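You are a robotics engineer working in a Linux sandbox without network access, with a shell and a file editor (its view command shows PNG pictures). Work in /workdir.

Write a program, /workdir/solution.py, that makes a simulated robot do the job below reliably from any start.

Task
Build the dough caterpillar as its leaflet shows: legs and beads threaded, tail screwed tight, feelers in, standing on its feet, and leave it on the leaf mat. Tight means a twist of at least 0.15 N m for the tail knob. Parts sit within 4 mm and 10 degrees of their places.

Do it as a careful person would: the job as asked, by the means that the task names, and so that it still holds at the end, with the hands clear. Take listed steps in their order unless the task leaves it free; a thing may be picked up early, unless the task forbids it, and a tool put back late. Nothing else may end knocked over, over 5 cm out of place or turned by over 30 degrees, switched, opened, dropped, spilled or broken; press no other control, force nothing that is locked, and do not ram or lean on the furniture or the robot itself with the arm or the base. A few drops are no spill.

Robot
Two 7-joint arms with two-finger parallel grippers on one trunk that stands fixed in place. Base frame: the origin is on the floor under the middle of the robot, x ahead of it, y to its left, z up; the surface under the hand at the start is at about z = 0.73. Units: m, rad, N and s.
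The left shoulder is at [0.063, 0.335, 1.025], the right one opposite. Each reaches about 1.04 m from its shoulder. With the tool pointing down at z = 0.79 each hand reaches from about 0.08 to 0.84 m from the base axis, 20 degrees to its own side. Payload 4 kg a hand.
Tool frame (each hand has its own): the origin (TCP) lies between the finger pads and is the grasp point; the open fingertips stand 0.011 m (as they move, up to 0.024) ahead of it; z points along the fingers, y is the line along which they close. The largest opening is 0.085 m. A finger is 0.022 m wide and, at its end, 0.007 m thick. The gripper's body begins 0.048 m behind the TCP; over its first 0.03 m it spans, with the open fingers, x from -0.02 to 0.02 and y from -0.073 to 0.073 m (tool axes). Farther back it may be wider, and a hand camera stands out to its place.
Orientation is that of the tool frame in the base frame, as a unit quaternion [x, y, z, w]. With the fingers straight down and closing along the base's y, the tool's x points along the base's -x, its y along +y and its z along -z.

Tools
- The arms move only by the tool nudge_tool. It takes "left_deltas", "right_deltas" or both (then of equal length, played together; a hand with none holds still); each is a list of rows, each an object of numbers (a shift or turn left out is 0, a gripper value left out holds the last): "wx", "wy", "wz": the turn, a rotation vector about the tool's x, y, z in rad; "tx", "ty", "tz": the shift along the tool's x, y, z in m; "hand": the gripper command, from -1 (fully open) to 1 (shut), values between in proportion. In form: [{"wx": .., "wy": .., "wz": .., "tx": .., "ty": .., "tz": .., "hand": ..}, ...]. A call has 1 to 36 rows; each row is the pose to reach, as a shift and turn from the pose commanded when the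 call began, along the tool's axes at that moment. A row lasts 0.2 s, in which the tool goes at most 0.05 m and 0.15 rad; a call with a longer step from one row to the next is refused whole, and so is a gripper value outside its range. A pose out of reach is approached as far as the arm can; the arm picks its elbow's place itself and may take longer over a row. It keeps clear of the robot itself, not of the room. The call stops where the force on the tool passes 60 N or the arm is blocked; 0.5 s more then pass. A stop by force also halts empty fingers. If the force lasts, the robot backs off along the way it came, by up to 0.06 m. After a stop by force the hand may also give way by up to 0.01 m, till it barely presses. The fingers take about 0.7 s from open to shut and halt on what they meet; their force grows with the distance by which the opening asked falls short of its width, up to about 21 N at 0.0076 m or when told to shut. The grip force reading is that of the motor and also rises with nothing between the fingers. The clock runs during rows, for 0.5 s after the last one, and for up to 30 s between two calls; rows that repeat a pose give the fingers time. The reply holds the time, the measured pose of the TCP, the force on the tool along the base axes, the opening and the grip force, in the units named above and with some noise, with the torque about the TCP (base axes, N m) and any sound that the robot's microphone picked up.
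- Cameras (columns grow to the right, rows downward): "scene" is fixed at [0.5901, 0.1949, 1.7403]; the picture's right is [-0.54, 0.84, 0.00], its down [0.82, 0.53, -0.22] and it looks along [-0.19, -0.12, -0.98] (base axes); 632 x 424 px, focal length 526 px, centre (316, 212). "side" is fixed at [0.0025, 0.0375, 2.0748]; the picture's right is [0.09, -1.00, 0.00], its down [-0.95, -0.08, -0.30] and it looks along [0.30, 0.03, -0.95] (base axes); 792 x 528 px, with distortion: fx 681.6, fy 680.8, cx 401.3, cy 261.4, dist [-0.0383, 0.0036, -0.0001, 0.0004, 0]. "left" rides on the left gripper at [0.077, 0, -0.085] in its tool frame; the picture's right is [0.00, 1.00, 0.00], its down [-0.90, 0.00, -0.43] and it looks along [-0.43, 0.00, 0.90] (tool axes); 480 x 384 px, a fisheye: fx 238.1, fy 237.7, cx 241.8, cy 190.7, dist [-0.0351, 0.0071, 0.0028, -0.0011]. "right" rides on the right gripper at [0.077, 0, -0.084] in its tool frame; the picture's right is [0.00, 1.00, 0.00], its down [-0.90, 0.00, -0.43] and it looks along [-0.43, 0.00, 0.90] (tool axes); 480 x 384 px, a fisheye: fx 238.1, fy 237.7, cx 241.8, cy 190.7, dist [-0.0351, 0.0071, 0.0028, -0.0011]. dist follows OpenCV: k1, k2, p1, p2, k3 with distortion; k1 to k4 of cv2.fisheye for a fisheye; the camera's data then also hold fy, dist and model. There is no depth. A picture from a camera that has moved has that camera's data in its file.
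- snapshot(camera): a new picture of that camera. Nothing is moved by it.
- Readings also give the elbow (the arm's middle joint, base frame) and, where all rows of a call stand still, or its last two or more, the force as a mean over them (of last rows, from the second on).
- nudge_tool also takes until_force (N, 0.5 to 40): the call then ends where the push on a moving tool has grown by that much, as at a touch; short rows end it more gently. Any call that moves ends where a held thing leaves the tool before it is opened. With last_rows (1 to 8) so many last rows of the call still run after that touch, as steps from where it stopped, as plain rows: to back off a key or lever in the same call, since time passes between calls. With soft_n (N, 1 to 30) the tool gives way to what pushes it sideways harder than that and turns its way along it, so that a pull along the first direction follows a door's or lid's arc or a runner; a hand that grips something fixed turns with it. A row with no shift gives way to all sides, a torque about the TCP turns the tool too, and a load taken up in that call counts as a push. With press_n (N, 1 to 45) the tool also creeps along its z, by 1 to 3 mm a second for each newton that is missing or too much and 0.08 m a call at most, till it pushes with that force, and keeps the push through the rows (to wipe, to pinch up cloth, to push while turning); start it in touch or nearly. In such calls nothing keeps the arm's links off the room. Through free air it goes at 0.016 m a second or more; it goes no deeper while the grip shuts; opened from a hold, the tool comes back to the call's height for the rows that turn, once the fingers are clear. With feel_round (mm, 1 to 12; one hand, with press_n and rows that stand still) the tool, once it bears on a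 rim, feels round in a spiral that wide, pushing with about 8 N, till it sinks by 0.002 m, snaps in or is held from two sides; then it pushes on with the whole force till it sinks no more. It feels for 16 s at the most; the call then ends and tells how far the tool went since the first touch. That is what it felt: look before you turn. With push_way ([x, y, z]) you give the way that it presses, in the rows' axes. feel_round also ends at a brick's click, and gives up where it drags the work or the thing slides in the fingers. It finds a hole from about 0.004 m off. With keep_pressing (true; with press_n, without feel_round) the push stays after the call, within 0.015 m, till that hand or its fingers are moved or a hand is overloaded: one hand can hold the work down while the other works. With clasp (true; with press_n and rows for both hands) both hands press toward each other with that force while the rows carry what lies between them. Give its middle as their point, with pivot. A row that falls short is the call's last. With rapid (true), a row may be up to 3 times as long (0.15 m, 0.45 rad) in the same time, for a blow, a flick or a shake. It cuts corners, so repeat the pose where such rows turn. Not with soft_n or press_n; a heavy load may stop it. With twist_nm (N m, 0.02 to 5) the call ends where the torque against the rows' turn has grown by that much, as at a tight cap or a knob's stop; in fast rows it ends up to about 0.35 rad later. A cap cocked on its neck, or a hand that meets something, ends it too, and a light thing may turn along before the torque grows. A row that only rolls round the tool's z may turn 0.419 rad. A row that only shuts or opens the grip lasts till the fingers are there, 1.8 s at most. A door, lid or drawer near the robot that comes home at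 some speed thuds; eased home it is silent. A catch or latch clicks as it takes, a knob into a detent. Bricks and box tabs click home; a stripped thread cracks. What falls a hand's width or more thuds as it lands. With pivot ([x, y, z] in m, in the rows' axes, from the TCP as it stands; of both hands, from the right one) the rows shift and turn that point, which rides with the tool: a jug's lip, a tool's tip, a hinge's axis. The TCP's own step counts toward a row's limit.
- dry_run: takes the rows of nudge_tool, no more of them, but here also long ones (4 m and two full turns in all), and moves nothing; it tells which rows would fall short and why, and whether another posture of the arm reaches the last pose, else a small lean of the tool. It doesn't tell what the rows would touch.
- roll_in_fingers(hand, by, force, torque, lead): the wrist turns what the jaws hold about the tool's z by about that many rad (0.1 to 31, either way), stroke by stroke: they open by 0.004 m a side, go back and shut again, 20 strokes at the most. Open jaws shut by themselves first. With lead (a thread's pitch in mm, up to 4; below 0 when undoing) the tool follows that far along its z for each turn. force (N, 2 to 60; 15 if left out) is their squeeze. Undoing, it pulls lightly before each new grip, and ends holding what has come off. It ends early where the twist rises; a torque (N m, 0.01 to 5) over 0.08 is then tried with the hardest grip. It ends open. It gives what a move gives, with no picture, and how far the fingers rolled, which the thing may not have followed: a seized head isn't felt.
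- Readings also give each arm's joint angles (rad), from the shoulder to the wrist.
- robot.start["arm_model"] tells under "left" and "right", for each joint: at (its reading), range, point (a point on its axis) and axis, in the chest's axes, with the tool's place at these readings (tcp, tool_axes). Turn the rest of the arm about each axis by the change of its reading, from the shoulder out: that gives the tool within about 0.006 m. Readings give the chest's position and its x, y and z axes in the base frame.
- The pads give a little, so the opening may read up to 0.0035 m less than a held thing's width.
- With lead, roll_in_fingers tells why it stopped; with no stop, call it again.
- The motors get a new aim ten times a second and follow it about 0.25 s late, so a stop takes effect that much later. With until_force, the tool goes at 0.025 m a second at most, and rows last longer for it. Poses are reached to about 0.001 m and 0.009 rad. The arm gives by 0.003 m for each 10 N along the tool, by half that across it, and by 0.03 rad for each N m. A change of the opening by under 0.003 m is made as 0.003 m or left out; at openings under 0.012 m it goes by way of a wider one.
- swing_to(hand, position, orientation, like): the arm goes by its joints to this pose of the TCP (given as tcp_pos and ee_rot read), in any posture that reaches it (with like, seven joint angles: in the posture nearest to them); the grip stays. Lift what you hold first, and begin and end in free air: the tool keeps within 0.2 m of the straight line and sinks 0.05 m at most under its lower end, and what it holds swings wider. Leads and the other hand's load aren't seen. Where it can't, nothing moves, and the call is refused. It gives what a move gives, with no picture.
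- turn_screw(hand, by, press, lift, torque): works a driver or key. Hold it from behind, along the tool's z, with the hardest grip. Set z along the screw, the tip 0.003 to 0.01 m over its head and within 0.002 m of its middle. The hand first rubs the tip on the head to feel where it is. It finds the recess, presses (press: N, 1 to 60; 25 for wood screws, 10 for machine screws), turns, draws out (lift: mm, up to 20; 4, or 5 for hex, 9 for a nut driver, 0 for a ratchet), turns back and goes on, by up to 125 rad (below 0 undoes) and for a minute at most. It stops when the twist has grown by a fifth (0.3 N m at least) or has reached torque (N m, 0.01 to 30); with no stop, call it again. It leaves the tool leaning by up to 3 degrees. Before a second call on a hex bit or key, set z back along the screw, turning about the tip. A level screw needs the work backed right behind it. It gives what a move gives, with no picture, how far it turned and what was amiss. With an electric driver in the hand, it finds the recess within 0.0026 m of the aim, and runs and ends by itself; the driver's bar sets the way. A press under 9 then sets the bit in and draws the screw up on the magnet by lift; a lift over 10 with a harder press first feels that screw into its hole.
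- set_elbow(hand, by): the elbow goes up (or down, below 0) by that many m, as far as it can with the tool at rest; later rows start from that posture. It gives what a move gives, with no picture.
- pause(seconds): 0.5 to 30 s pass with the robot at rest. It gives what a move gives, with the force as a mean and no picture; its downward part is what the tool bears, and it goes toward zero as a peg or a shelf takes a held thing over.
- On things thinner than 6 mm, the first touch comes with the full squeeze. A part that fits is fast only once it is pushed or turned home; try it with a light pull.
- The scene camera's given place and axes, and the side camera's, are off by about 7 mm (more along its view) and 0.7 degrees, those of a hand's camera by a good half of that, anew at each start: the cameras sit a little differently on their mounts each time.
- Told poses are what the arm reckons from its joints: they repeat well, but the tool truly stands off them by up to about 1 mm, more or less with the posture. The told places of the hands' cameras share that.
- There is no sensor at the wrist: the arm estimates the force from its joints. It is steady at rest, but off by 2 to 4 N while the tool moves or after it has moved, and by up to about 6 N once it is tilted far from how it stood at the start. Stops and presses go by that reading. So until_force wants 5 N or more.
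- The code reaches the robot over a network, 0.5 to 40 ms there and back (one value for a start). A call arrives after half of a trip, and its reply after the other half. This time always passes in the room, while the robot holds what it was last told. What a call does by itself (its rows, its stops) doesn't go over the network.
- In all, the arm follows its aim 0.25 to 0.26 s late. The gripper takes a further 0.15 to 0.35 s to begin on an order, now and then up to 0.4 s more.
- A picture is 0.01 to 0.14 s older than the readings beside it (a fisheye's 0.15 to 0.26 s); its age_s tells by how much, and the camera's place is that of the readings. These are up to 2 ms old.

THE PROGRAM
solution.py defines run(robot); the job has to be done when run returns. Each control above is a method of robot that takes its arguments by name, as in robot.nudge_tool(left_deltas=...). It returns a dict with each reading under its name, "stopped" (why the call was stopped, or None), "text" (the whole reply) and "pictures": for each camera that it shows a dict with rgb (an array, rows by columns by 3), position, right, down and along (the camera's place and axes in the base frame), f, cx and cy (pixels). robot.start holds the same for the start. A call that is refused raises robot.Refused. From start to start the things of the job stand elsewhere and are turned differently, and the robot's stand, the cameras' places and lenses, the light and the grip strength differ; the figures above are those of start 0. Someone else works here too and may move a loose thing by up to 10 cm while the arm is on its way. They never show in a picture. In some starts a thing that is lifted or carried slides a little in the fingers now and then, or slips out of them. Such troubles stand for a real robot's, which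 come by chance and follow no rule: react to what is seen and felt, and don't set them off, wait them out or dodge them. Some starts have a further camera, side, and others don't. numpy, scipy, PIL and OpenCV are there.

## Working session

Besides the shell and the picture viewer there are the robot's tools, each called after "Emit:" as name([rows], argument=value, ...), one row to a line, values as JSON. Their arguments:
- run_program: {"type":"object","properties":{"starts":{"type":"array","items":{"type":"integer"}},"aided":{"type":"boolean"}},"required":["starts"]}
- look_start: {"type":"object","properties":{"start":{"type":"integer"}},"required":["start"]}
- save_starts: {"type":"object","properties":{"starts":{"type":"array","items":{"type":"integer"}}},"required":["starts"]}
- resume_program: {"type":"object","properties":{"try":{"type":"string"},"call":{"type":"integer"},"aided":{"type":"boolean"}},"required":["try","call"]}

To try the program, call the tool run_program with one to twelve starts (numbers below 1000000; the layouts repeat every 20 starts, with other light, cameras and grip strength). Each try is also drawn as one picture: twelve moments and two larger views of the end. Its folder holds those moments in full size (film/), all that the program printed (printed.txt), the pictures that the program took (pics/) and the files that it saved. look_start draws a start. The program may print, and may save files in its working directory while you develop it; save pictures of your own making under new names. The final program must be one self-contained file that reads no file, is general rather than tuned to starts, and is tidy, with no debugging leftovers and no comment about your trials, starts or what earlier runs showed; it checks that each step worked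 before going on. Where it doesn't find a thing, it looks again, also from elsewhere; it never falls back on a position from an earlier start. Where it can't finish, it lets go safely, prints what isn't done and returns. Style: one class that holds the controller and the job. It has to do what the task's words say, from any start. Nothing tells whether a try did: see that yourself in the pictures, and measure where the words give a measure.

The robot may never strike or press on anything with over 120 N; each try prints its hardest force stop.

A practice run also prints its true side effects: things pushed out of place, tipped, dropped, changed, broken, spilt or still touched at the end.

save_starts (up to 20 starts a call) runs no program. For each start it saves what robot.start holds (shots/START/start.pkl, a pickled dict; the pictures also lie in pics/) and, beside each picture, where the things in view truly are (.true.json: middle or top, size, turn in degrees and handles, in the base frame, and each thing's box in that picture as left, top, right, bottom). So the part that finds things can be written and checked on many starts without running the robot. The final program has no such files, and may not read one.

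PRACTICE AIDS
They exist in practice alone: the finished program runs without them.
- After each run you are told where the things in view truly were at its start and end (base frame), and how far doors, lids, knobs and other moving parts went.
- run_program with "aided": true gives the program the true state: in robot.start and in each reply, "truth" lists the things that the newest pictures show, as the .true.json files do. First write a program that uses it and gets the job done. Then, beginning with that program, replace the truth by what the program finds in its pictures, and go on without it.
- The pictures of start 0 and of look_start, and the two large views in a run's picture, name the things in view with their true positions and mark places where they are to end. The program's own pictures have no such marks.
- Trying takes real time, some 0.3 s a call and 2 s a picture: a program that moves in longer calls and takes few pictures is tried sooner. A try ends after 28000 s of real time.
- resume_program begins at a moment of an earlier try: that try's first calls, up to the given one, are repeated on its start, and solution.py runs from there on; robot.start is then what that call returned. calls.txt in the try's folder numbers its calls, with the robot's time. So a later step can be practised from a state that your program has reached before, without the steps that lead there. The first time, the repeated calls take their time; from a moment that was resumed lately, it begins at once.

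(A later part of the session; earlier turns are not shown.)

View /workdir/v/a.png

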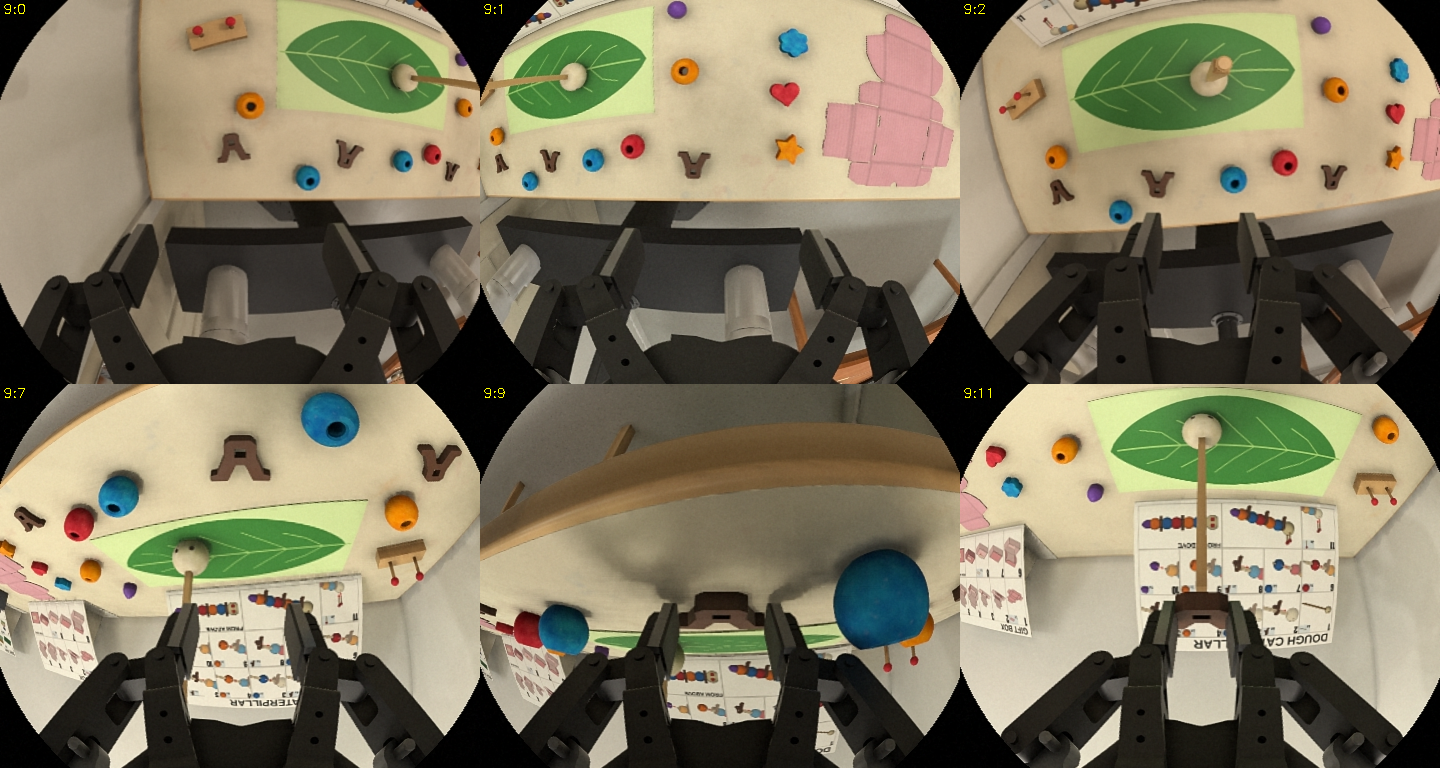

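```bash
cd /workdir && cut -c1-230 runs/009_start0/printed.txt | grep -v "^right to\|^left to" | head -90; grep -n "to \[0.5" runs/009_start0/printed.txt | cut -c1-200 | head -24
```

```text
left elbow [0.1889, 0.3099, 1.425] [0.201, 0.307, 0.517, 1.538, -0.154, 1.337, -2.81] ['left hand out of reach, approached as far as the arm can: row 1']
right elbow [0.1721, -0.2249, 1.416] [0.787, 0.375, -0.016, 1.496, 0.009, 1.272, 2.337] ['right hand out of reach, approached as far as the arm can: row 1']
right elbow [0.097, -0.3119, 1.4441] [0.599, 0.089, 0.506, 1.765, -0.047, 1.295, -0.08] ['right hand out of reach, approached as far as the arm can: row 1']
left elbow [0.0989, 0.3309, 1.444] [0.112, 0.091, 0.031, 1.752, -0.005, 1.299, -0.084] ['left hand out of reach, approached as far as the arm can: row 1']
left grip 0.04 -> 0.0403 0.1 []
left grip 0 -> 0.0083 21.2 []
[('caterp', [0.524, -0.005, 0.865], -6.0, 0)]
left grip 0.04 -> 0.0407 0.0 []
[('caterp', [0.499, 0.0, 0.864], 0.0, 0)]
right grip 0.048 -> 0.0479 0.0 []
   is [0.357, 0.102, 0.735] -11.0 0
right grip 0 -> 0.0281 21.1 []
   held [('leg pi', [0.358, 0.102, 0.784], -11.0, 0)]
   over [('caterp', [0.499, 0.0, 0.864], 0.0, 0), ('leg pi', [0.51, 0.0, 1.008], 0.0, 0)]
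leg error [-0.001  0.     0.   ]
   on [('caterp', [0.499, 0.0, 0.864], 0.0, 0), ('leg pi', [0.508, 0.0, 0.964], 0.0, 0)]
   low [('caterp', [0.5, 0.0, 0.864], 0.0, 0), ('leg pi', [0.51, 0.0, 0.78], 0.0, 0)]
right grip 0.043 -> 0.0432 0.1 []
   after [('caterp', [0.5, 0.0, 0.864], 0.0, 0), ('leg pi', [0.509, 0.0, 0.779], 0.0, 0)]
right grip 0.064 -> 0.0641 0.0 []
   is [0.356, -0.029, 0.748] 95.0 0
right grip 0.038 -> 0.0396 3.9 []
   held [('dough ', [0.358, -0.03, 0.798], 95.0, 0)]
   over [('caterp', [0.5, 0.0, 0.864], 0.0, 0), ('leg pi', [0.509, 0.0, 0.779], 0.0, 0), ('dough ', [0.501, 0.0, 1.021], 105.0, 0)]
   on [('caterp', [0.5, 0.0, 0.865], 0.0, 0), ('leg pi', [0.51, 0.0, 0.779], 0.0, 0), ('dough ', [0.501, 0.0, 0.966], 105.0, 0)]
   low [('caterp', [0.501, 0.0, 0.865], 0.0, 0), ('leg pi', [0.511, 0.0, 0.779], 0.0, 0), ('dough ', [0.502, 0.0, 0.805], 105.0, 0)]
right grip 0.059 -> 0.059 0.1 []
   after [('caterp', [0.501, 0.0, 0.864], 0.0, 0), ('leg pi', [0.51, 0.0, 0.779], 0.0, 0), ('dough ', [0.501, 0.0, 0.802], 105.0, 0)]
right grip 0.064 -> 0.0641 0.1 []
   is [0.413, -0.241, 0.748] 92.0 0
right grip 0.038 -> 0.0382 0.0 []
   held []
   over [('caterp', [0.501, 0.0, 0.864], 0.0, 0), ('leg pi', [0.51, 0.0, 0.779], 0.0, 0), ('dough ', [0.501, 0.0, 0.802], 105.0, 0)]
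   on [('caterp', [0.501, 0.0, 0.864], 0.0, 0), ('leg pi', [0.51, 0.0, 0.779], 0.0, 0), ('dough ', [0.501, 0.0, 0.802], 105.0, 0)]
   low [('caterp', [0.501, 0.0, 0.864], 0.0, 0), ('leg pi', [0.51, 0.0, 0.779], 0.0, 0), ('dough ', [0.501, 0.0, 0.802], 105.0, 0)]
right grip 0.059 -> 0.059 0.1 []
   after [('caterp', [0.501, 0.0, 0.864], 0.0, 0), ('leg pi', [0.51, 0.0, 0.779], 0.0, 0), ('dough ', [0.501, 0.0, 0.802], 105.0, 0)]
right grip 0.048 -> 0.0479 0.1 []
   is [0.337, -0.226, 0.735] -5.0 0
right grip 0 -> 0.0284 20.6 []
   held [('leg pi', [0.337, -0.226, 0.785], -5.0, 0)]
   over [('caterp', [0.501, 0.0, 0.864], 0.0, 0), ('leg pi', [0.51, 0.0, 0.779], 0.0, 0), ('dough ', [0.501, 0.0, 0.802], 105.0, 0), ('leg pi', [0.511, 0.0, 1.008], 0.0, 0)]
leg error [0.001 0.    0.   ]
   on [('caterp', [0.501, 0.0, 0.865], 0.0, 0), ('leg pi', [0.511, 0.0, 0.779], 0.0, 0), ('dough ', [0.501, 0.0, 0.802], 105.0, 0), ('leg pi', [0.512, 0.001, 0.965], 0.0, 0)]
   low [('caterp', [0.501, 0.0, 0.865], 0.0, 0), ('leg pi', [0.511, 0.0, 0.779], 0.0, 0), ('dough ', [0.501, 0.0, 0.802], 105.0, 0), ('leg pi', [0.511, 0.0, 0.932], 0.0, 0)]
right grip 0.043 -> 0.0436 0.0 []
   after [('caterp', [0.501, 0.0, 0.864], 0.0, 0), ('leg pi', [0.511, 0.0, 0.779], 0.0, 0), ('dough ', [0.501, 0.0, 0.802], 105.0, 0), ('leg pi', [0.511, 0.0, 0.917], 0.0, 8)]
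right grip 0.064 -> 0.0644 0.0 []
   is [0.379, -0.119, 0.748] 86.0 0
right grip 0.038 -> 0.0392 2.9 []
   held [('dough ', [0.379, -0.12, 0.797], 87.0, 0)]
   over [('caterp', [0.501, 0.0, 0.864], 0.0, 0), ('leg pi', [0.511, 0.0, 0.779], 0.0, 0), ('dough ', [0.501, 0.0, 0.802], 105.0, 0), ('leg pi', [0.51, 0.0, 0.825], 0.0, 0), ('dough ', [0.501, -0.001, 1.02], 87.0, 0)]
   on [('caterp', [0.501, 0.0, 0.865], 0.0, 0), ('leg pi', [0.51, 0.0, 0.779], 0.0, 0), ('dough ', [0.501, 0.0, 0.802], 105.0, 0), ('leg pi', [0.51, 0.0, 0.825], 0.0, 0), ('dough ', [0.5, 0.0, 0.964], 87.0, 1)]
   low [('caterp', [0.501, 0.0, 0.865], 0.0, 0), ('leg pi', [0.51, 0.0, 0.779], 0.0, 0), ('dough ', [0.501, 0.0, 0.802], 105.0, 0), ('leg pi', [0.51, 0.0, 0.825], 0.0, 0), ('dough ', [0.501, 0.0, 0.939], 87.0, 0)]
right grip 0.059 -> 0.0598 0.0 ['heard: thud']
   after [('caterp', [0.501, 0.0, 0.864], 0.0, 0), ('leg pi', [0.511, 0.0, 0.779], 0.0, 0), ('dough ', [0.501, 0.0, 0.802], 105.0, 0), ('leg pi', [0.51, 0.0, 0.825], 0.0, 0), ('dough ', [0.501, 0.0, 0.848], 91.0, 0)]
left grip 0.064 -> 0.0648 0.0 []
   is [0.315, 0.179, 0.748] 64.0 0
left grip 0.038 -> 0.0392 2.5 []
   held [('dough ', [0.314, 0.18, 0.797], 65.0, 0)]
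   over [('caterp', [0.501, 0.0, 0.864], 0.0, 0), ('leg pi', [0.511, 0.0, 0.779], 0.0, 0), ('dough ', [0.501, 0.0, 0.802], 105.0, 0), ('leg pi', [0.51, 0.0, 0.825], 0.0, 0), ('dough ', [0.501, 0.0, 0.848], 91.0, 0), ('dough ', [0.
   on [('caterp', [0.501, 0.0, 0.864], 0.0, 0), ('leg pi', [0.511, 0.0, 0.779], 0.0, 0), ('dough ', [0.501, 0.0, 0.802], 105.0, 0), ('leg pi', [0.51, 0.0, 0.825], 0.0, 0), ('dough ', [0.501, 0.0, 0.848], 91.0, 0), ('dough ', [0.50
   low [('caterp', [0.501, 0.0, 0.864], 0.0, 0), ('leg pi', [0.511, 0.0, 0.779], 0.0, 0), ('dough ', [0.501, 0.0, 0.802], 105.0, 0), ('leg pi', [0.51, 0.0, 0.825], 0.0, 0), ('dough ', [0.501, 0.0, 0.848], 91.0, 0), ('dough ', [0.5
left grip 0.059 -> 0.0587 0.2 []
   after [('caterp', [0.501, 0.0, 0.864], 0.0, 0), ('leg pi', [0.511, 0.0, 0.779], 0.0, 0), ('dough ', [0.501, 0.0, 0.802], 105.0, 0), ('leg pi', [0.51, 0.0, 0.825], 0.0, 0), ('dough ', [0.501, 0.0, 0.848], 91.0, 0), ('dough ', [0
left grip 0.048 -> 0.0479 0.0 []
   is [0.366, 0.314, 0.735] -172.0 0
left grip 0 -> 0.0281 20.8 []
   held [('leg pi', [0.367, 0.313, 0.786], -172.0, 0)]
   over [('caterp', [0.501, 0.0, 0.864], 0.0, 0), ('leg pi', [0.511, 0.0, 0.779], 0.0, 0), ('dough ', [0.501, 0.0, 0.802], 105.0, 0), ('leg pi', [0.51, 0.0, 0.825], 0.0, 0), ('dough ', [0.501, 0.0, 0.848], 91.0, 0), ('dough ', [0.
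leg error [0.001 0.    0.   ]
   on [('caterp', [0.501, 0.0, 0.864], 0.0, 0), ('leg pi', [0.511, 0.0, 0.779], 0.0, 0), ('dough ', [0.501, 0.0, 0.802], 105.0, 0), ('leg pi', [0.51, 0.0, 0.825], 0.0, 0), ('dough ', [0.501, 0.0, 0.848], 91.0, 0), ('dough ', [0.5,
   low [('caterp', [0.501, 0.0, 0.864], 0.0, 0), ('leg pi', [0.511, 0.0, 0.779], 0.0, 0), ('dough ', [0.501, 0.0, 0.802], 105.0, 0), ('leg pi', [0.51, 0.0, 0.825], 0.0, 0), ('dough ', [0.501, 0.0, 0.848], 91.0, 0), ('dough ', [0.5
left grip 0.043 -> 0.0432 0.1 []
   after [('caterp', [0.501, 0.0, 0.864], 0.0, 0), ('leg pi', [0.511, 0.0, 0.779], 0.0, 0), ('dough ', [0.501, 0.0, 0.802], 105.0, 0), ('leg pi', [0.51, 0.0, 0.825], 0.0, 0), ('dough ', [0.501, 0.0, 0.848], 91.0, 0), ('dough ', [0
left grip 0.064 -> 0.0641 0.2 []
   is [0.44, 0.284, 0.748] 97.0 0
left grip 0.038 -> 0.0396 3.2 []
   held [('dough ', [0.439, 0.284, 0.797], 98.0, 0)]
   over [('caterp', [0.501, 0.0, 0.864], 0.0, 0), ('leg pi', [0.511, 0.0, 0.779], 0.0, 0), ('dough ', [0.501, 0.0, 0.802], 105.0, 0), ('dough ', [0.501, -0.001, 1.02], 98.0, 0), ('leg pi', [0.51, 0.0, 0.825], 0.0, 0), ('dough ', [
   on [('caterp', [0.501, 0.0, 0.864], 0.0, 0), ('leg pi', [0.511, 0.0, 0.779], 0.0, 0), ('dough ', [0.501, 0.0, 0.802], 105.0, 0), ('dough ', [0.501, 0.0, 0.964], 98.0, 0), ('leg pi', [0.51, 0.0, 0.825], 0.0, 0), ('dough ', [0.50
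   low [('caterp', [0.501, 0.0, 0.864], 0.0, 0), ('leg pi', [0.511, 0.0, 0.779], 0.0, 0), ('dough ', [0.501, 0.0, 0.802], 105.0, 0), ('dough ', [0.501, 0.0, 0.964], 98.0, 0), ('leg pi', [0.51, 0.0, 0.825], 0.0, 0), ('dough ', [0.5
left grip 0.059 -> 0.059 0.0 []
   after [('caterp', [0.501, 0.0, 0.864], 0.0, 0), ('leg pi', [0.511, 0.0, 0.779], 0.0, 0), ('dough ', [0.501, 0.0, 0.802], 105.0, 0), ('dough ', [0.501, -0.001, 0.93], 100.0, 0), ('leg pi', [0.51, 0.0, 0.825], 0.0, 0), ('dough ',
14:left to [0.5   0.    0.976] err [ 0.4 -0.3  0.3] [-0.23  0.11  0.23] strain [0.0, 0.0] dq [-0. -0. -0. -0. -0. -0. -0.] F [0.5, 0.8, -1.4] []
15:left to [0.5    0.     0.9725] err [-0.6  0.5  0.1] [ 0.   -0.23 -0.34] strain [0.0] dq [ 0.   -0.   -0.    0.01  0.   -0.    0.  ] F [-1.0, -0.3, 1.5] []
16:left to [0.5    0.     0.9725] err [ 0.4 -0.2  0. ] [-0.23  0.11  0.23] strain [0.0] dq [-0.  0. -0. -0. -0.  0. -0.] F [-0.6, -0.2, -0.5] []
18:left to [0.5  0.   1.03] err [ 0.2 -0.3 -0.1] [0. 0. 0.] strain [0.0] dq [ 0.  0.  0. -0. -0.  0.  0.] F [-0.9, -0.2, 0.6] []
125:right to [0.501 0.    1.033] err [ 0.1  0.6 -0.7] [ 0.2  -0.16  0.16] strain [0.0] dq [ 0.01  0.    0.02  0.   -0.01 -0.    0.01] F [-0.2, -0.4, -0.9] []
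126:right to [0.501 0.    1.033] err [ 0.3 -1.   0.3] [-0.15  0.31 -0.31] strain [0.0] dq [-0.    0.   -0.   -0.01 -0.    0.01 -0.  ] F [0.1, 1.0, -1.4] []
128:right to [0.501 0.    1.022] err [0.6 0.1 0. ] [0.06 0.15 0.16] strain [0.0] dq [-0.  0. -0. -0. -0.  0.  0.] F [-0.4, 0.9, -0.6] []
129:right to [0.501 0.    0.977] err [-0.4 -0.2 -0.6] [ 0.1   0.05 -0.31] strain [0.0] dq [-0.01 -0.   -0.01  0.    0.01 -0.   -0.01] F [0.7, 1.4, -0.3] []
131:right to [0.501 0.    0.952] err [0.  0.7 0.1] [-0.31 -0.15  0.16] strain [0.0] dq [ 0.    0.   -0.   -0.    0.01  0.   -0.01] F [0.5, 1.1, -0.9] []
148:left to [0.501 0.    1.033] err [-0.1 -0.1  0. ] [0.   0.   0.25] strain [0.0] dq [ 0.    0.    0.    0.    0.    0.   -0.01] F [-0.9, -0.1, -0.7] []
150:left to [0.501 0.    1.022] err [-0.3 -0.2 -0.1] [0.   0.   0.25] strain [0.0] dq [ 0.   -0.    0.    0.   -0.   -0.   -0.01] F [0.1, 0.7, -0.3] []
151:left to [0.501 0.    0.977] err [ 0.2 -0.3  0.1] [ 0.    0.   -0.26] strain [0.0] dq [ 0.  0. -0. -0.  0. -0.  0.] F [-0.4, 0.7, -0.4] []
153:left to [0.501 0.    0.952] err [-0.1  0.4 -0.3] [0.   0.   0.25] strain [0.0] dq [ 0.    0.    0.    0.   -0.   -0.   -0.01] F [0.5, 1.1, -1.1] []
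193:left to [0.501 0.    1.033] err [ 0.5  0.  -0.7] [ 0.1  -0.06 -0.  ] strain [0.0] dq [ 0.  0.  0. -0. -0.  0. -0.] F [0.4, 0.7, 0.5] []
194:left to [0.501 0.    1.033] err [-0.5 -0.3  0.5] [ 0.1  -0.06 -0.  ] strain [0.0] dq [ 0. -0. -0.  0.  0.  0. -0.] F [0.5, 0.7, 0.2] []
196:left to [0.501 0.    1.022] err [0.6 0.5 0.4] [-0.18  0.37  0.1 ] strain [0.0] dq [-0.01  0.   -0.   -0.   -0.01  0.    0.  ] F [-0.6, -0.5, -0.8] []
197:left to [0.501 0.    0.977] err [ 0.2 -0.  -0.6] [-0.26  0.02  0.1 ] strain [0.0] dq [-0.   -0.    0.    0.   -0.   -0.01  0.  ] F [-0.3, -0.1, 1.5] []
```

```bash
cd /workdir && cut -c1-420 runs/010_start0/printed.txt | tail -16; echo; cut -c1-420 runs/011_start0/printed.txt | tail -30; echo;  cut -c1-420 runs/012_start0/printed.txt | tail -30
```

```text
  pause err [-0.3 -0.7 -0.2]
 [20.  0.  0.] 2 err [-0.5 -0.4 -0.5] [ 0.11  0.03 -0.11]
  pause err [-0.5 -0.4 -0.2]
right to [ 0.413 -0.241  0.86 ] err [-0.5  0.4  0.2] [ 0.35 -0.21 -0.2 ] strain [0.0] dq [-0.   -0.    0.    0.   -0.01 -0.    0.01] F [0.7, -0.6, -0.7] []
right grip 0.064 -> 0.0648 0.1 []
right to [ 0.413 -0.241  0.76 ] err [ 0.   0.2 -0.8] [-0.15  0.31  0.05] strain [0.0] dq [ 0.    0.01  0.   -0.01  0.    0.01 -0.  ] F [2.0, -0.6, -0.2] []
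right grip 0.038 -> 0.0392 2.6 []
right to [0.501 0.    1.033] err [-0.2 -0.   0.3] [ 0.1  -0.21 -0.2 ] strain [0.0, 0.0, 0.0, 0.0, 0.0] dq [ 0.01 -0.    0.    0.01  0.   -0.01 -0.  ] F [0.6, -0.1, -2.8] []
right to [0.501 0.    0.98 ] err [-0.3 -0.1 -0.6] [-0.1   0.21 -0.1 ] strain [0.0] dq [-0.01 -0.   -0.01 -0.    0.01  0.   -0.01] F [0.7, 0.6, -0.4] []
right grip 0.06 -> 0.0608 0.0 []
right to [ 0.471 -0.1    1.04 ] err [-0.8  0.   0.6] [ 0.2  -0.16  0.05] strain [0.0, 0.0] dq [ 0.   -0.01  0.    0.01 -0.   -0.01 -0.  ] F [0.7, 0.8, 0.0] []
[('caterp', [0.501, 0.0, 0.864], 0.0, 0), ('leg pi', [0.511, 0.0, 0.779], 0.0, 0), ('dough ', [0.501, 0.0, 0.802], 105.0, 0), ('dough ', [0.501, -0.001, 0.93], 100.0, 0), ('leg pi', [0.51, 0.0, 0.825], 0.0, 0), ('dough ', [0.501, 0.0, 0.848], 91.0, 0), ('dough ', [0.5, 0.0, 0.884], 67.0, 0), ('leg pi', [0.51, 0.0, 0.907], 0.0, 0), ('dough ', [0.5, -0.001, 0.966], 95.0, 0)]
right to [ 0.619 -0.203  0.887] err [-0.2 -0.7 -0.2] [-0.02  0.26  0.  ] strain [0.0] dq [ 0.    0.01  0.02 -0.   -0.01  0.01  0.01] F [-0.3, 0.9, -1.8] []
right grip 0.055 -> 0.0554 0.1 []
right to [ 0.619 -0.203  0.797] err [-0.3 -0.4 -0.4] [-0.11  0.2  -0.16] strain [0.0] dq [-0.    0.    0.   -0.    0.    0.01 -0.  ] F [1.6, 0.5, -1.3] []
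[('tail k', [0.619, -0.203, 0.747], -69.0, 0)]

chest axes: [[1.0, 0.0, 0.0001], [0.0, 1.0, 0.0], [-0.0001, 0.0, 1.0]]
fingers rolled: 0.0
strokes: 0
stopped: the jaws are shut, and hold nothing
{'name': 'tail knob', 'centre': [0.642, 0.01, 0.746], 'size': [0.032, 0.032, 0.034], 'yaw': 92.0, 'tilt': 90, 'foot_top_z': [0.724, 0.768]} {'name': 'caterpillar head', 'centre': [0.476, -0.021, 0.865], 'size': [0.054, 0.054, 0.265], 'yaw': 4.0, 'tilt': 16, 'foot_top_z': [0.727, 1.002]}
t: 499.4
left_tcp_pos: [0.4989, 0.0058, 0.7617]
left_ee_rot: [0.517, 0.743, -0.241, 0.35]
left_contact_force: [-1.1, 2.7, 1.0]
left_mean force: [-1.13, 2.82, 0.93]
left_wrist_torque: [-0.48, -0.46, 0.07]
left_gripper_width: 0.054
left_finger_force: 15.9
left_joint angles: [0.112, 0.963, -0.227, 2.1, -2.197, 0.674, 0.052]
left_elbow: [0.4029, 0.2968, 1.266]
right_tcp_pos: [0.4999, 0.0005, 1.0106]
right_ee_rot: [0.985, 0.173, 0.0, 0.0]
right_contact_force: [1.9, 0.5, -0.5]
right_mean force: [1.94, 0.37, -0.45]
right_wrist_torque: [-0.06, 0.26, 0.06]
right_gripper_width: 0.0
right_finger_force: 13.7
right_joint angles: [0.942, 0.644, 0.599, 1.141, -0.347, 1.452, -0.054]
right_elbow: [0.2148, -0.1268, 1.359]
chest position: [-0.0002, -0.0, 1.0247]
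chest axes: [[1.0, 0.0, 0.0001], [0.0, 1.0, 0.0], [-0.0001, 0.0, 1.0]]
fingers rolled: 0.0
strokes: 0
stopped: the jaws are shut, and hold nothing
{'name': 'tail knob', 'centre': [0.642, 0.01, 0.746], 'size': [0.032, 0.032, 0.034], 'yaw': 92.0, 'tilt': 90, 'foot_top_z': [0.724, 0.768]} {'name': 'caterpillar head', 'centre': [0.476, -0.021, 0.865], 'size': [0.054, 0.054, 0.265], 'yaw': 4.0, 'tilt': 16, 'foot_top_z': [0.727, 1.002]}

right to [ 0.619 -0.203  0.76 ] err [ 0.7 -0.2 -0.1] [-0.18 -0.37 -0.1 ] strain [0.0] dq [ 0.   -0.   -0.01  0.    0.01 -0.01 -0.01] F [1.7, 1.2, -0.9] []
right grip 0 -> 0.0317 21.2 []
right to [ 0.619 -0.203  0.81 ] err [ 0.   0.4 -0.1] [ 0.16 -0.04 -0.1 ] strain [0.0] dq [-0.01 -0.   -0.02  0.    0.01 -0.01 -0.01] F [1.0, 1.6, -2.0] []
[('tail k', [0.619, -0.204, 0.796], -70.0, 1)]
right to [ 0.52 -0.13  0.81] err [-0.2  0.   1.6] [-0.06  0.1   0.41] strain [0.0] dq [ 0.01  0.    0.02 -0.   -0.01  0.01  0.02] F [1.0, 0.2, -0.7] []
left grip 0.085 -> 0.0853 0.0 []
left to [0.4149 0.     0.8401] err [ 0.8 -1.   0.7] [-0.15  0.35  0.06] strain [0.0, 0.0, 0.0] dq [-0.   -0.   -0.   -0.01 -0.01 -0.01  0.01] F [1.9, 0.5, -1.7] []
left to [0.4349 0.     0.7701] err [-0.2 -0.2  0.1] [ 0.06 -0.05  0.15] strain [0.0] dq [ 0.    0.   -0.   -0.   -0.    0.01  0.  ] F [-0.1, 1.2, -1.1] []
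left to [0.4949 0.     0.7601] err [0.3 0.1 0.2] [ 0.   -0.05  0.  ] strain [0.0] dq [ 0.01 -0.    0.01  0.   -0.   -0.01 -0.  ] F [-0.1, 0.7, -1.5] []
left grip 0 -> 0.0493 20.3 []
[('caterp', [0.501, 0.0, 0.864], 0.0, 0), ('dough ', [0.501, 0.0, 0.802], 105.0, 0), ('dough ', [0.501, -0.001, 0.93], 100.0, 0), ('dough ', [0.501, 0.0, 0.848], 91.0, 0), ('dough ', [0.5, 0.0, 0.884], 67.0, 0), ('dough ', [0.501, -0.001, 0.966], 96.0, 0)]
right to [ 0.503 -0.05   1.035] err [-0.3  0.3  0.4] [-0.06  0.1  -0.1 ] strain [0.0, 0.0] dq [-0.   -0.   -0.01 -0.    0.    0.   -0.01] F [1.2, 0.0, -2.1] []
{'name': 'caterpillar head', 'centre': [0.501, 0.0, 0.864], 'size': [0.054, 0.054, 0.265], 'yaw': 0.0, 'tilt': 0, 'foot_top_z': [0.732, 0.997]}
right to [0.501 0.    1.033] err [-0.3 -0.3 -0.8] [-0.06  0.1  -0.25] strain [0.0] dq [-0.01 -0.   -0.01  0.    0.01 -0.   -0.01] F [0.5, -0.4, -1.9] []
{'name': 'tail knob', 'centre': [0.501, -0.001, 1.02], 'size': [0.032, 0.032, 0.034], 'yaw': -70.0, 'tilt': 1, 'foot_top_z': [1.003, 1.037]}
STOP [0.5017 0.0001 1.021 ] [-0.1, 1.0, 0.1] ["stopped in row 8 (right hand): the force on the tool changed by as much as was asked; the commanded pose now lies on the row's line, as far along as the tool got"]
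{'name': 'tail knob', 'centre': [0.501, 0.0, 1.007], 'size': [0.032, 0.032, 0.034], 'yaw': -70.0, 'tilt': 0, 'foot_top_z': [0.991, 1.024]} {'name': 'caterpillar head', 'centre': [0.501, 0.0, 0.864], 'size': [0.054, 0.054, 0.265], 'yaw': 0.0, 'tilt': 0, 'foot_top_z': [0.732, 0.997]}
[0.5024, 0.0, 1.0199] [1.0, 0.2, -0.5] [-0.07, 0.15, -0.01] 0.0475 ['fingers rolled: 10.123', 'strokes: 7']
{'name': 'tail knob', 'centre': [0.502, 0.0, 1.006], 'size': [0.032, 0.032, 0.034], 'yaw': 71.0, 'tilt': 0, 'foot_top_z': [0.989, 1.022]} {'name': 'caterpillar head', 'centre': [0.501, 0.0, 0.865], 'size': [0.054, 0.054, 0.265], 'yaw': 0.0, 'tilt': 0, 'foot_top_z': [0.732, 0.997]}
[0.5009, 0.0028, 1.0179] [1.0, 0.2, -0.6] [-0.04, 0.11, -0.1] 0.0475 ['fingers rolled: 15.359', 'strokes: 6']
{'name': 'tail knob', 'centre': [0.501, 0.002, 1.003], 'size': [0.032, 0.032, 0.034], 'yaw': -92.0, 'tilt': 0, 'foot_top_z': [0.986, 1.02]} {'name': 'caterpillar head', 'centre': [0.501, 0.001, 0.865], 'size': [0.054, 0.054, 0.265], 'yaw': 0.0, 'tilt': 0, 'foot_top_z': [0.732, 0.997]}
[0.4978, 0.0034, 1.0165] [1.2, 0.4, 0.3] [0.0, 0.19, 0.03] 0.0475 ['fingers rolled: 12.392', 'strokes: 5']
{'name': 'tail knob', 'centre': [0.499, 0.004, 1.001], 'size': [0.032, 0.032, 0.034], 'yaw': -83.0, 'tilt': 1, 'foot_top_z': [0.983, 1.018]} {'name': 'caterpillar head', 'centre': [0.5, 0.002, 0.864], 'size': [0.054, 0.054, 0.265], 'yaw': 0.0, 'tilt': 1, 'foot_top_z': [0.731, 0.997]}
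[0.498, 0.0042, 1.0167] [1.2, 1.5, -1.9] [-0.35, 0.07, -0.21] 0.0468 ['fingers rolled: 2.496', 'strokes: 3', 'stopped: the twist at the wrist rose to the torque asked for']
{'name': 'tail knob', 'centre': [0.498, 0.005, 1.0], 'size': [0.032, 0.032, 0.034], 'yaw': 103.0, 'tilt': 1, 'foot_top_z': [0.983, 1.017]} {'name': 'caterpillar head', 'centre': [0.5, 0.002, 0.864], 'size': [0.054, 0.054, 0.265], 'yaw': 0.0, 'tilt': 1, 'foot_top_z': [0.731, 0.997]}
```

```bash
cd /workdir && for r in 013 014 015 016; do echo "## $r"; cut -c1-300 runs/${r}_start0/printed.txt | grep -v "^roll -\|grip 0" | sed 's/ L \[[^]]*\] \[[^]]*\]//' | tail -44 | cut -c1-220; done; cat dev/ex11.py | tail -12
```

```text
## 013
roll 3.09 472.3 [0.5016, 0.0006, 1.0206] F [0.9, 0.3, -0.3] T [-0.03, 0.08, -0.03] [-0.03, -0.24, 0.05] 0.0317 J7 -2.299 []
      knob [0.502, 0.001, 1.007] 113.0 0 head [0.502, 0.001, 0.865] 0.0 0
roll 4.08 484.3 [0.5007, 0.0003, 1.0197] F [1.0, -0.6, -1.6] T [0.04, -0.05, -0.09] [0.0, -0.23, -0.16] 0.0313 J7 -1.581 []
roll 4.75 492.6 [0.5012, 0.0, 1.0202] F [0.9, 0.6, 0.1] T [-0.18, 0.16, 0.06] [-0.07, -0.17, -0.1] 0.0317 J7 2.065 ['stopped in row 2 (right hand): the torque grew by the amount asked; the commanded pose is now the measu
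      knob [0.501, 0.0, 1.006] -145.0 0 head [0.501, 0.0, 0.865] 0.0 0
roll 0.07 495.5 [0.5012, 0.0002, 1.0201] F [1.4, 0.7, -1.2] T [-0.25, 0.19, -0.12] [0.0, -0.24, -0.11] 0.0418 J7 2.011 []
rest 498.6 [0.5012, 0.0003, 1.0202] F [1.4, 0.6, -0.9] T [-0.24, 0.19, -0.08] [-0.01, -0.25, -0.13] 0.0317 J7 2.009 []
roll 0.10 499.5 [0.5013, 0.0002, 1.0202] F [1.5, 1.3, -1.2] T [-0.23, 0.27, 0.07] [0.02, -0.23, -0.13] 0.0317 J7 1.923 []
roll 0.10 500.4 [0.5013, 0.0, 1.0202] F [0.8, 1.6, -1.2] T [-0.09, 0.16, 0.0] [0.02, -0.21, -0.14] 0.0317 J7 1.833 []
      knob [0.501, 0.0, 1.006] -156.0 0 head [0.501, 0.0, 0.865] 0.0 0
roll 0.10 502.4 [0.5013, 0.0, 1.0202] F [0.3, 0.3, -0.6] T [-0.03, -0.02, 0.04] [0.02, -0.22, -0.14] 0.0317 J7 1.738 []
roll 0.10 503.3 [0.5012, 0.0, 1.0202] F [1.0, -0.1, 0.1] T [0.18, 0.21, -0.16] [-0.01, -0.23, -0.14] 0.0317 J7 1.651 []
      knob [0.501, 0.0, 1.006] -168.0 0 head [0.501, 0.0, 0.865] 0.0 0
roll 0.10 505.3 [0.5015, -0.0001, 1.0201] F [0.8, 1.0, -0.1] T [-0.14, 0.1, -0.18] [0.03, -0.2, -0.13] 0.0317 J7 1.564 []
roll 0.10 506.2 [0.5015, -0.0002, 1.0201] F [0.5, 0.2, -1.0] T [-0.04, 0.02, 0.0] [0.03, -0.22, -0.12] 0.0317 J7 1.475 []
      knob [0.501, 0.0, 1.006] -180.0 0 head [0.501, 0.0, 0.865] 0.0 0
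roll 0.10 508.1 [0.5014, -0.0001, 1.0201] F [0.1, 1.0, -1.3] T [-0.14, 0.02, 0.09] [0.0, -0.23, -0.17] 0.0317 J7 1.382 []
roll 0.10 509.1 [0.5012, 0.0, 1.0201] F [0.9, 0.8, -2.1] T [-0.16, 0.1, -0.09] [-0.01, -0.23, -0.15] 0.0317 J7 1.292 []
      knob [0.501, 0.0, 1.006] 169.0 0 head [0.501, 0.0, 0.865] 0.0 0
roll 0.25 511.6 [0.5014, -0.0009, 1.02] F [-0.4, -0.4, -2.3] T [-0.11, 0.03, -0.14] [0.07, -0.2, -0.07] 0.0317 J7 1.066 []
roll 0.25 513.1 [0.5016, -0.0002, 1.0202] F [0.9, 0.9, -1.6] T [-0.06, 0.25, -0.14] [0.05, -0.17, -0.07] 0.0317 J7 0.84 []
      knob [0.502, 0.0, 1.006] 141.0 0 head [0.501, 0.0, 0.865] 0.0 0
roll 0.25 515.7 [0.5015, -0.0002, 1.0202] F [0.9, 0.4, -1.9] T [-0.28, 0.0, -0.17] [0.06, -0.21, -0.05] 0.0317 J7 0.613 []
roll 0.25 517.2 [0.5012, -0.0004, 1.0201] F [0.2, 0.3, -1.1] T [-0.04, -0.05, -0.14] [0.08, -0.21, -0.07] 0.0317 J7 0.387 []
      knob [0.502, 0.0, 1.006] 112.0 0 head [0.501, 0.0, 0.865] 0.0 0
roll 0.25 519.8 [0.5011, -0.0004, 1.0201] F [2.1, 1.2, -0.6] T [-0.14, 0.13, 0.02] [0.12, -0.27, -0.07] 0.0317 J7 0.161 []
roll 0.25 521.3 [0.501, -0.0002, 1.0199] F [0.5, -0.5, -0.3] T [0.1, -0.06, -0.02] [0.11, -0.26, -0.07] 0.0317 J7 -0.07 []
      knob [0.501, 0.0, 1.006] 84.0 0 head [0.501, 0.0, 0.865] 0.0 0
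## 014
      knob [0.501, 0.0, 1.005] 162.0 0 head [0.501, 0.0, 0.865] 0.0 0
roll 4.90 544.5 [0.5014, 0.0001, 1.0181] F [0.7, 0.3, -0.7] T [-0.03, 0.06, -0.07] 0.0317 J7 -1.967 []
      knob [0.502, 0.001, 1.004] -118.0 0 head [0.501, 0.0, 0.865] 0.0 0
roll 4.90 556.5 [0.5014, -0.0001, 1.0174] F [0.1, 0.1, -0.2] T [-0.07, -0.02, -0.06] 0.032 J7 -1.969 []
      knob [0.502, 0.0, 1.003] -39.0 0 head [0.501, 0.0, 0.865] 0.0 0
roll 4.90 568.5 [0.5014, 0.0005, 1.0166] F [0.4, 0.3, -1.0] T [-0.03, -0.01, -0.02] 0.0317 J7 -1.965 []
      knob [0.502, 0.001, 1.002] 39.0 0 head [0.501, 0.0, 0.865] 0.0 0
roll 4.90 580.4 [0.5014, 0.0006, 1.0157] F [0.0, 0.2, -1.7] T [-0.08, -0.18, -0.17] 0.0317 J7 -1.974 []
      knob [0.502, 0.001, 1.001] 119.0 0 head [0.501, 0.0, 0.865] 0.0 0
      knob [0.501, 0.0, 1.001] 119.0 0 head [0.501, 0.0, 0.865] 0.0 0
roll 0.40 589.0 [0.5016, 0.0002, 1.0154] F [0.9, 0.6, -0.9] T [-0.09, 0.1, 0.02] 0.032 J7 1.775 []
      knob [0.501, 0.0, 1.001] 96.0 0 head [0.501, 0.0, 0.865] 0.0 0
roll 0.40 589.9 [0.5016, 0.0001, 1.0153] F [0.6, 0.0, -0.5] T [0.02, 0.26, -0.04] 0.032 J7 1.417 []
      knob [0.501, 0.001, 1.001] 73.0 0 head [0.501, 0.0, 0.865] 0.0 0
roll 0.40 590.8 [0.5007, -0.0002, 1.0154] F [0.7, -0.1, -1.6] T [0.09, 0.13, -0.08] 0.032 J7 1.054 []
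      knob [0.501, 0.001, 1.001] 50.0 0 head [0.501, 0.0, 0.865] 0.0 0
roll 0.40 591.8 [0.5012, 0.0001, 1.0153] F [0.8, -0.4, -1.2] T [0.01, 0.13, 0.0] 0.032 J7 0.688 []
      knob [0.502, 0.001, 1.001] 27.0 0 head [0.501, 0.0, 0.865] 0.0 0
roll 0.40 592.7 [0.5018, 0.0002, 1.0151] F [0.1, -0.5, -0.8] T [0.03, -0.09, -0.08] 0.032 J7 0.328 []
      knob [0.502, 0.001, 1.001] 4.0 0 head [0.501, 0.0, 0.865] 0.0 0
roll 0.40 593.6 [0.5015, 0.0001, 1.015] F [0.5, 0.6, -0.6] T [-0.1, 0.13, -0.26] 0.032 J7 -0.038 []
      knob [0.502, 0.001, 1.001] -19.0 0 head [0.501, 0.0, 0.865] 0.0 0
roll 0.40 594.6 [0.5014, 0.0002, 1.0149] F [0.9, 0.9, -1.4] T [-0.06, 0.09, -0.04] 0.032 J7 -0.396 []
      knob [0.502, 0.001, 1.001] -42.0 0 head [0.501, 0.0, 0.865] 0.0 0
roll 0.40 595.5 [0.5016, 0.0, 1.0148] F [0.0, -0.3, -1.0] T [-0.05, -0.1, -0.19] 0.032 J7 -0.754 []
      knob [0.502, 0.0, 1.0] -64.0 0 head [0.501, 0.0, 0.865] 0.0 0
roll 0.40 596.5 [0.5014, -0.0001, 1.0148] F [0.5, 0.7, -0.9] T [-0.04, -0.04, 0.04] 0.032 J7 -1.133 []
      knob [0.502, 0.0, 1.0] -88.0 0 head [0.501, 0.0, 0.865] 0.0 0
roll 0.40 597.4 [0.5012, 0.0001, 1.0143] F [0.6, 1.4, -0.3] T [-0.08, -0.04, 0.13] 0.0317 J7 -1.485 []
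      knob [0.502, 0.0, 1.0] -88.0 0 head [0.501, 0.0, 0.864] -1.0 0
roll 0.40 599.0 [0.5017, -0.0002, 1.0147] F [0.7, 0.2, -0.5] T [-0.01, 0.09, -0.1] 0.0317 J7 -1.848 []
      knob [0.502, 0.0, 1.0] -111.0 0 head [0.502, 0.0, 0.864] 0.0 0
roll 0.40 600.0 [0.5014, 0.0002, 1.0147] F [1.3, -0.2, 0.9] T [-0.09, 0.04, -0.02] 0.0317 J7 -2.217 []
      knob [0.502, 0.0, 1.0] -134.0 0 head [0.501, 0.0, 0.865] 0.0 0
open 600.9 [0.5015, -0.0001, 1.0133] F [0.3, -0.2, -0.5] T [-0.02, -0.06, -0.09] 0.0403 J7 -2.217 []
roll 0.40 608.8 [0.5017, -0.0, 1.0135] F [0.6, 1.0, -1.3] T [0.03, 0.07, 0.0] 0.0317 J7 1.731 []
      knob [0.502, 0.0, 1.0] -155.0 0 head [0.501, 0.0, 0.865] 0.0 0
roll 0.40 609.8 [0.5012, -0.0, 1.0135] F [0.7, 0.4, -1.7] T [0.07, 0.0, 0.17] 0.032 J7 1.379 []
      knob [0.501, 0.0, 1.0] -167.0 0 head [0.501, 0.0, 0.865] -1.0 0
roll 0.40 610.7 [0.5016, 0.0001, 1.0135] F [-0.1, 0.2, -0.9] T [0.11, 0.17, 0.16] 0.0317 J7 1.009 []
      knob [0.501, 0.002, 1.0] -167.0 0 head [0.501, 0.001, 0.864] -1.0 0
roll 0.40 611.7 [0.5017, -0.0002, 1.0133] F [0.9, 0.3, -0.5] T [-0.22, 0.13, -0.17] 0.0317 J7 0.646 []
      knob [0.502, 0.002, 1.0] -166.0 0 head [0.501, 0.001, 0.864] -1.0 0
open 612.6 [0.5018, -0.0002, 1.0132] F [1.3, 0.3, -0.6] T [-0.25, 0.19, -0.17] 0.0407 J7 0.646 []
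## 015
rif 0.3 620.8 [0.5014, 0.0008, 1.0135] F [0.9, 0.4, -1.4] T [-0.27, 0.15, -0.14] 0.0475 J7 -1.089 ['fingers rolled: 2.007', 'strokes: 2']
      knob [0.504, 0.002, 1.0] 141.0 1 head [0.502, 0.001, 0.864] -1.0 1 [0.731, 0.997]
rif 0.8 638.2 [0.501, 0.0024, 1.0133] F [0.3, -0.3, -0.9] T [-0.1, 0.06, 0.02] 0.0475 J7 -1.937 ['fingers rolled: 2.007', 'strokes: 3']
      knob [0.501, 0.006, 1.0] 93.0 1 head [0.501, 0.003, 0.865] -1.0 1 [0.731, 0.998]
right to [0.501  0.006  1.0135] err [ 0.4 -0.2 -0.4] [0.   0.23 0.  ] strain [0.0, 0.0] dq [-0.09  0.15 -0.39 -0.01  0.29  0.14 -0.16] F [0.5, 0.2, -1.0] []
Traceback (most recent call last):
  File "solution.py", line 118, in run
    c.hand('left',0.075); L=c.pose('left'); c.move('left',(L[0]+[-0.07,0,0.02],None),(L[0]+[-0.1,0,0.15],None),([0.34,0.15,0.98],A(30)),([0.36,0.3,1.0],A(-180)),speed=0.15,spin=1.0); look()
                                            ~~~~~~^^^^^^^^^^^^^^^^^^^^^^^^^^^^^^^^^^^^^^^^^^^^^^^^^^^^^^^^^^^^^^^^^^^^^^^^^^^^^^^^^^^^^^^^^^^^^^^^^^^^^^^^^^^^^^^^^^^^^^^^^^^^^^^^^^^
  File "solution.py", line 84, in move
    r=s.call('nudge_tool',**{h+'_deltas':s.rows(h,c)},**k)
  File "solution.py", line 65, in call
    r=getattr(s.r,name)(**k)
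Refused: row 16 steps farther than a row can; nothing moved
## 016
roll 0.22 knob -176.0 [-176.0] [0.502, 0.0, 1.0] bead 93.0 head -1.0 | Tz -0.18 0.11 F [0.0, 1.9, -0.9] [1.9, -0.3, -2.2] 0.0317 20.8 []
roll 0.22 knob -176.0 [-176.0] [0.503, 0.001, 1.0] bead 93.0 head -1.0 | Tz 0.03 -0.34 F [0.4, 1.9, -1.7] [0.4, 1.3, -2.8] 0.032 20.8 []
roll 0.22 knob -176.0 [-176.0] [0.503, 0.0, 1.0] bead 93.0 head -1.0 | Tz -0.14 -0.19 F [-0.3, 1.2, -1.0] [0.6, 0.6, -2.1] 0.0317 20.9 []
roll 0.22 knob -176.0 [-176.0] [0.503, 0.0, 1.0] bead 93.0 head -1.0 | Tz 0.27 -0.42 F [1.3, 2.9, -1.9] [-0.2, 0.1, -2.9] 0.0317 20.7 []
roll 0.22 knob 178.0 [178.0] [0.502, 0.0, 1.0] bead 93.0 head -1.0 | Tz 0.2 -0.2 F [0.2, 1.1, -2.3] [-0.6, -0.6, -1.5] 0.032 20.9 []
roll 0.22 knob 178.0 [178.0] [0.501, 0.0, 1.0] bead 93.0 head -1.0 | Tz 0.03 -0.09 F [0.5, 1.3, -1.3] [1.0, 0.0, -2.4] 0.0317 20.8 []
roll 0.22 knob 174.0 [174.0] [0.501, 0.001, 1.0] bead 92.0 head -1.0 | Tz 0.1 -0.37 F [0.4, -0.1, -1.0] [1.0, 1.4, -2.9] 0.0317 20.6 []
roll 0.22 knob 175.0 [175.0] [0.501, 0.003, 1.0] bead 93.0 head -1.0 | Tz -0.18 -0.05 F [0.6, -1.2, -0.8] [0.3, 2.3, -3.1] 0.032 20.7 []
roll 0.22 knob 164.0 [164.0] [0.501, 0.003, 1.0] bead 93.0 head -1.0 | Tz -0.01 -0.01 F [1.5, -0.7, -1.5] [-0.4, 2.1, -3.3] 0.0317 20.8 []
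roll 0.22 knob 151.0 [151.0] [0.501, 0.004, 1.0] bead 93.0 head -1.0 | Tz 0.04 0.0 F [0.4, -1.8, -1.1] [0.0, 2.2, -3.4] 0.0317 20.6 []
roll 0.22 knob 139.0 [139.0] [0.502, 0.003, 1.0] bead 93.0 head -1.0 | Tz 0.07 -0.16 F [1.2, -0.7, -1.7] [-0.1, 1.9, -2.8] 0.0317 20.4 []
roll 0.22 knob 138.0 [138.0] [0.503, 0.003, 1.0] bead 92.0 head -2.0 | Tz 0.25 -0.45 F [0.5, 1.5, -1.1] [0.9, 1.9, -2.8] 0.0317 20.5 []
roll 0.22 knob 138.0 [138.0] [0.503, 0.002, 1.0] bead 92.0 head -1.0 | Tz 0.26 -0.16 F [-0.4, 0.8, -0.5] [1.3, 0.5, -2.9] 0.032 20.0 []
roll 0.22 knob 139.0 [139.0] [0.505, 0.003, 1.0] bead 93.0 head -1.0 | Tz 0.05 0.09 F [-0.1, -0.3, -1.4] [1.0, -0.4, -2.6] 0.0317 20.5 []
roll 0.22 knob 138.0 [138.0] [0.505, 0.002, 1.0] bead 92.0 head -1.0 | Tz 0.12 -0.19 F [0.9, 0.4, -1.3] [0.7, 0.2, -2.6] 0.032 21.1 []
roll 0.22 knob 139.0 [139.0] [0.507, 0.002, 1.0] bead 93.0 head -1.0 | Tz 0.07 -0.15 F [0.5, 1.6, -0.2] [1.0, 0.2, -2.2] 0.0317 21.0 []
roll 0.22 knob 138.0 [138.0] [0.507, 0.001, 0.999] bead 92.0 head -2.0 | Tz 0.31 -0.25 F [1.1, 0.4, -1.4] [0.0, -1.3, -2.3] 0.0317 20.9 []
roll 0.22 knob 138.0 [138.0] [0.51, -0.001, 0.999] bead 92.0 head -1.0 | Tz 0.29 -0.19 F [0.4, 1.7, 0.4] [-0.2, -1.9, -2.2] 0.032 20.6 []
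roll 0.22 knob 138.0 [138.0] [0.51, -0.004, 0.999] bead 92.0 head -1.0 | Tz 0.11 -0.08 F [0.9, 1.3, 0.1] [-0.4, -2.0, -2.5] 0.0317 20.4 []
roll 0.22 knob 138.0 [138.0] [0.51, -0.007, 0.999] bead 92.0 head -2.0 | Tz 0.22 -0.09 F [0.7, 3.1, -1.1] [-0.4, -2.9, -3.2] 0.0317 20.6 []
roll 0.22 knob 138.0 [138.0] [0.511, -0.011, 0.999] bead 92.0 head -2.0 | Tz 0.12 -0.1 F [1.0, 1.5, -0.9] [-0.8, -2.4, -3.0] 0.031 20.6 []
roll 0.22 knob 138.0 [138.0] [0.515, -0.025, 0.998] bead 91.0 head -2.0 | Tz -0.1 0.09 F [1.2, 1.8, -1.7] [-0.2, -1.7, -1.7] 0.0 14.1 ['stopped in row 1 (right hand): the held thing left the tool; the commanded pose is n
roll 0.22 knob 138.0 [138.0] [0.516, -0.025, 0.998] bead 91.0 head -2.0 | Tz -0.23 0.02 F [1.3, 2.0, -1.5] [0.5, 0.1, -2.2] 0.0 13.8 []
roll 0.22 knob 138.0 [138.0] [0.516, -0.025, 0.998] bead 91.0 head -2.0 | Tz -0.18 0.05 F [1.3, -0.4, -1.1] [0.4, 0.6, -2.1] 0.0 14.0 []
rif 0.15 knob 137.0 [137.0] [0.518, -0.025, 0.997] bead 91.0 head -2.0 | Tz -0.14 0.08 F [1.2, 0.0, -0.3] [0.1, 0.4, -2.3] 0.0 13.8 ['fingers rolled: 0.0', 'strokes: 0', 'stopped: the jaws are shut, and hold nothing']
rif 0.2 knob 137.0 [137.0] [0.518, -0.025, 0.997] bead 91.0 head -2.0 | Tz -0.15 0.06 F [1.3, 0.1, -0.3] [0.3, 0.7, -2.5] 0.0 13.8 ['fingers rolled: 0.0', 'strokes: 0', 'stopped: the jaws are shut, and hold nothing']
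rif 0.25 knob 137.0 [137.0] [0.518, -0.025, 0.997] bead 91.0 head -2.0 | Tz -0.13 0.07 F [1.2, 0.1, -0.4] [0.3, 0.6, -2.4] 0.0 14.2 ['fingers rolled: 0.0', 'strokes: 0', 'stopped: the jaws are shut, and hold nothing']
    def look(): c.still(h,'k'); k=c.thing('tail knob',hd); t=c.thing('caterpillar head',hd); print('      knob',k['centre'],k['yaw'],k['tilt'],'head',t['centre'],t['yaw'],t['tilt'])
    for i in range(12):
        j=c.last['right_joint angles'][6]
        try: r=roll(j+2.4,tz=(j+2.4)*0.0002,twist_nm=0.15)
        except robot.Refused as e: print(e); r=roll(j+2.4,twist_nm=0.15)
        if i%3==0 or r['stopped']: look()
        if r['stopped']: break
        c.hand(h,0.042); roll(-4.8); c.hand(h,0)
    c.hand(h,0.042); roll(c.last['right_joint angles'][6]-2.0); c.hand(h,0); rep(c.call('pause',seconds=1),'rest')
    for i in range(14):
        roll(0.1 if i<8 else 0.25,step=0.05)
        if i%2: look()
```

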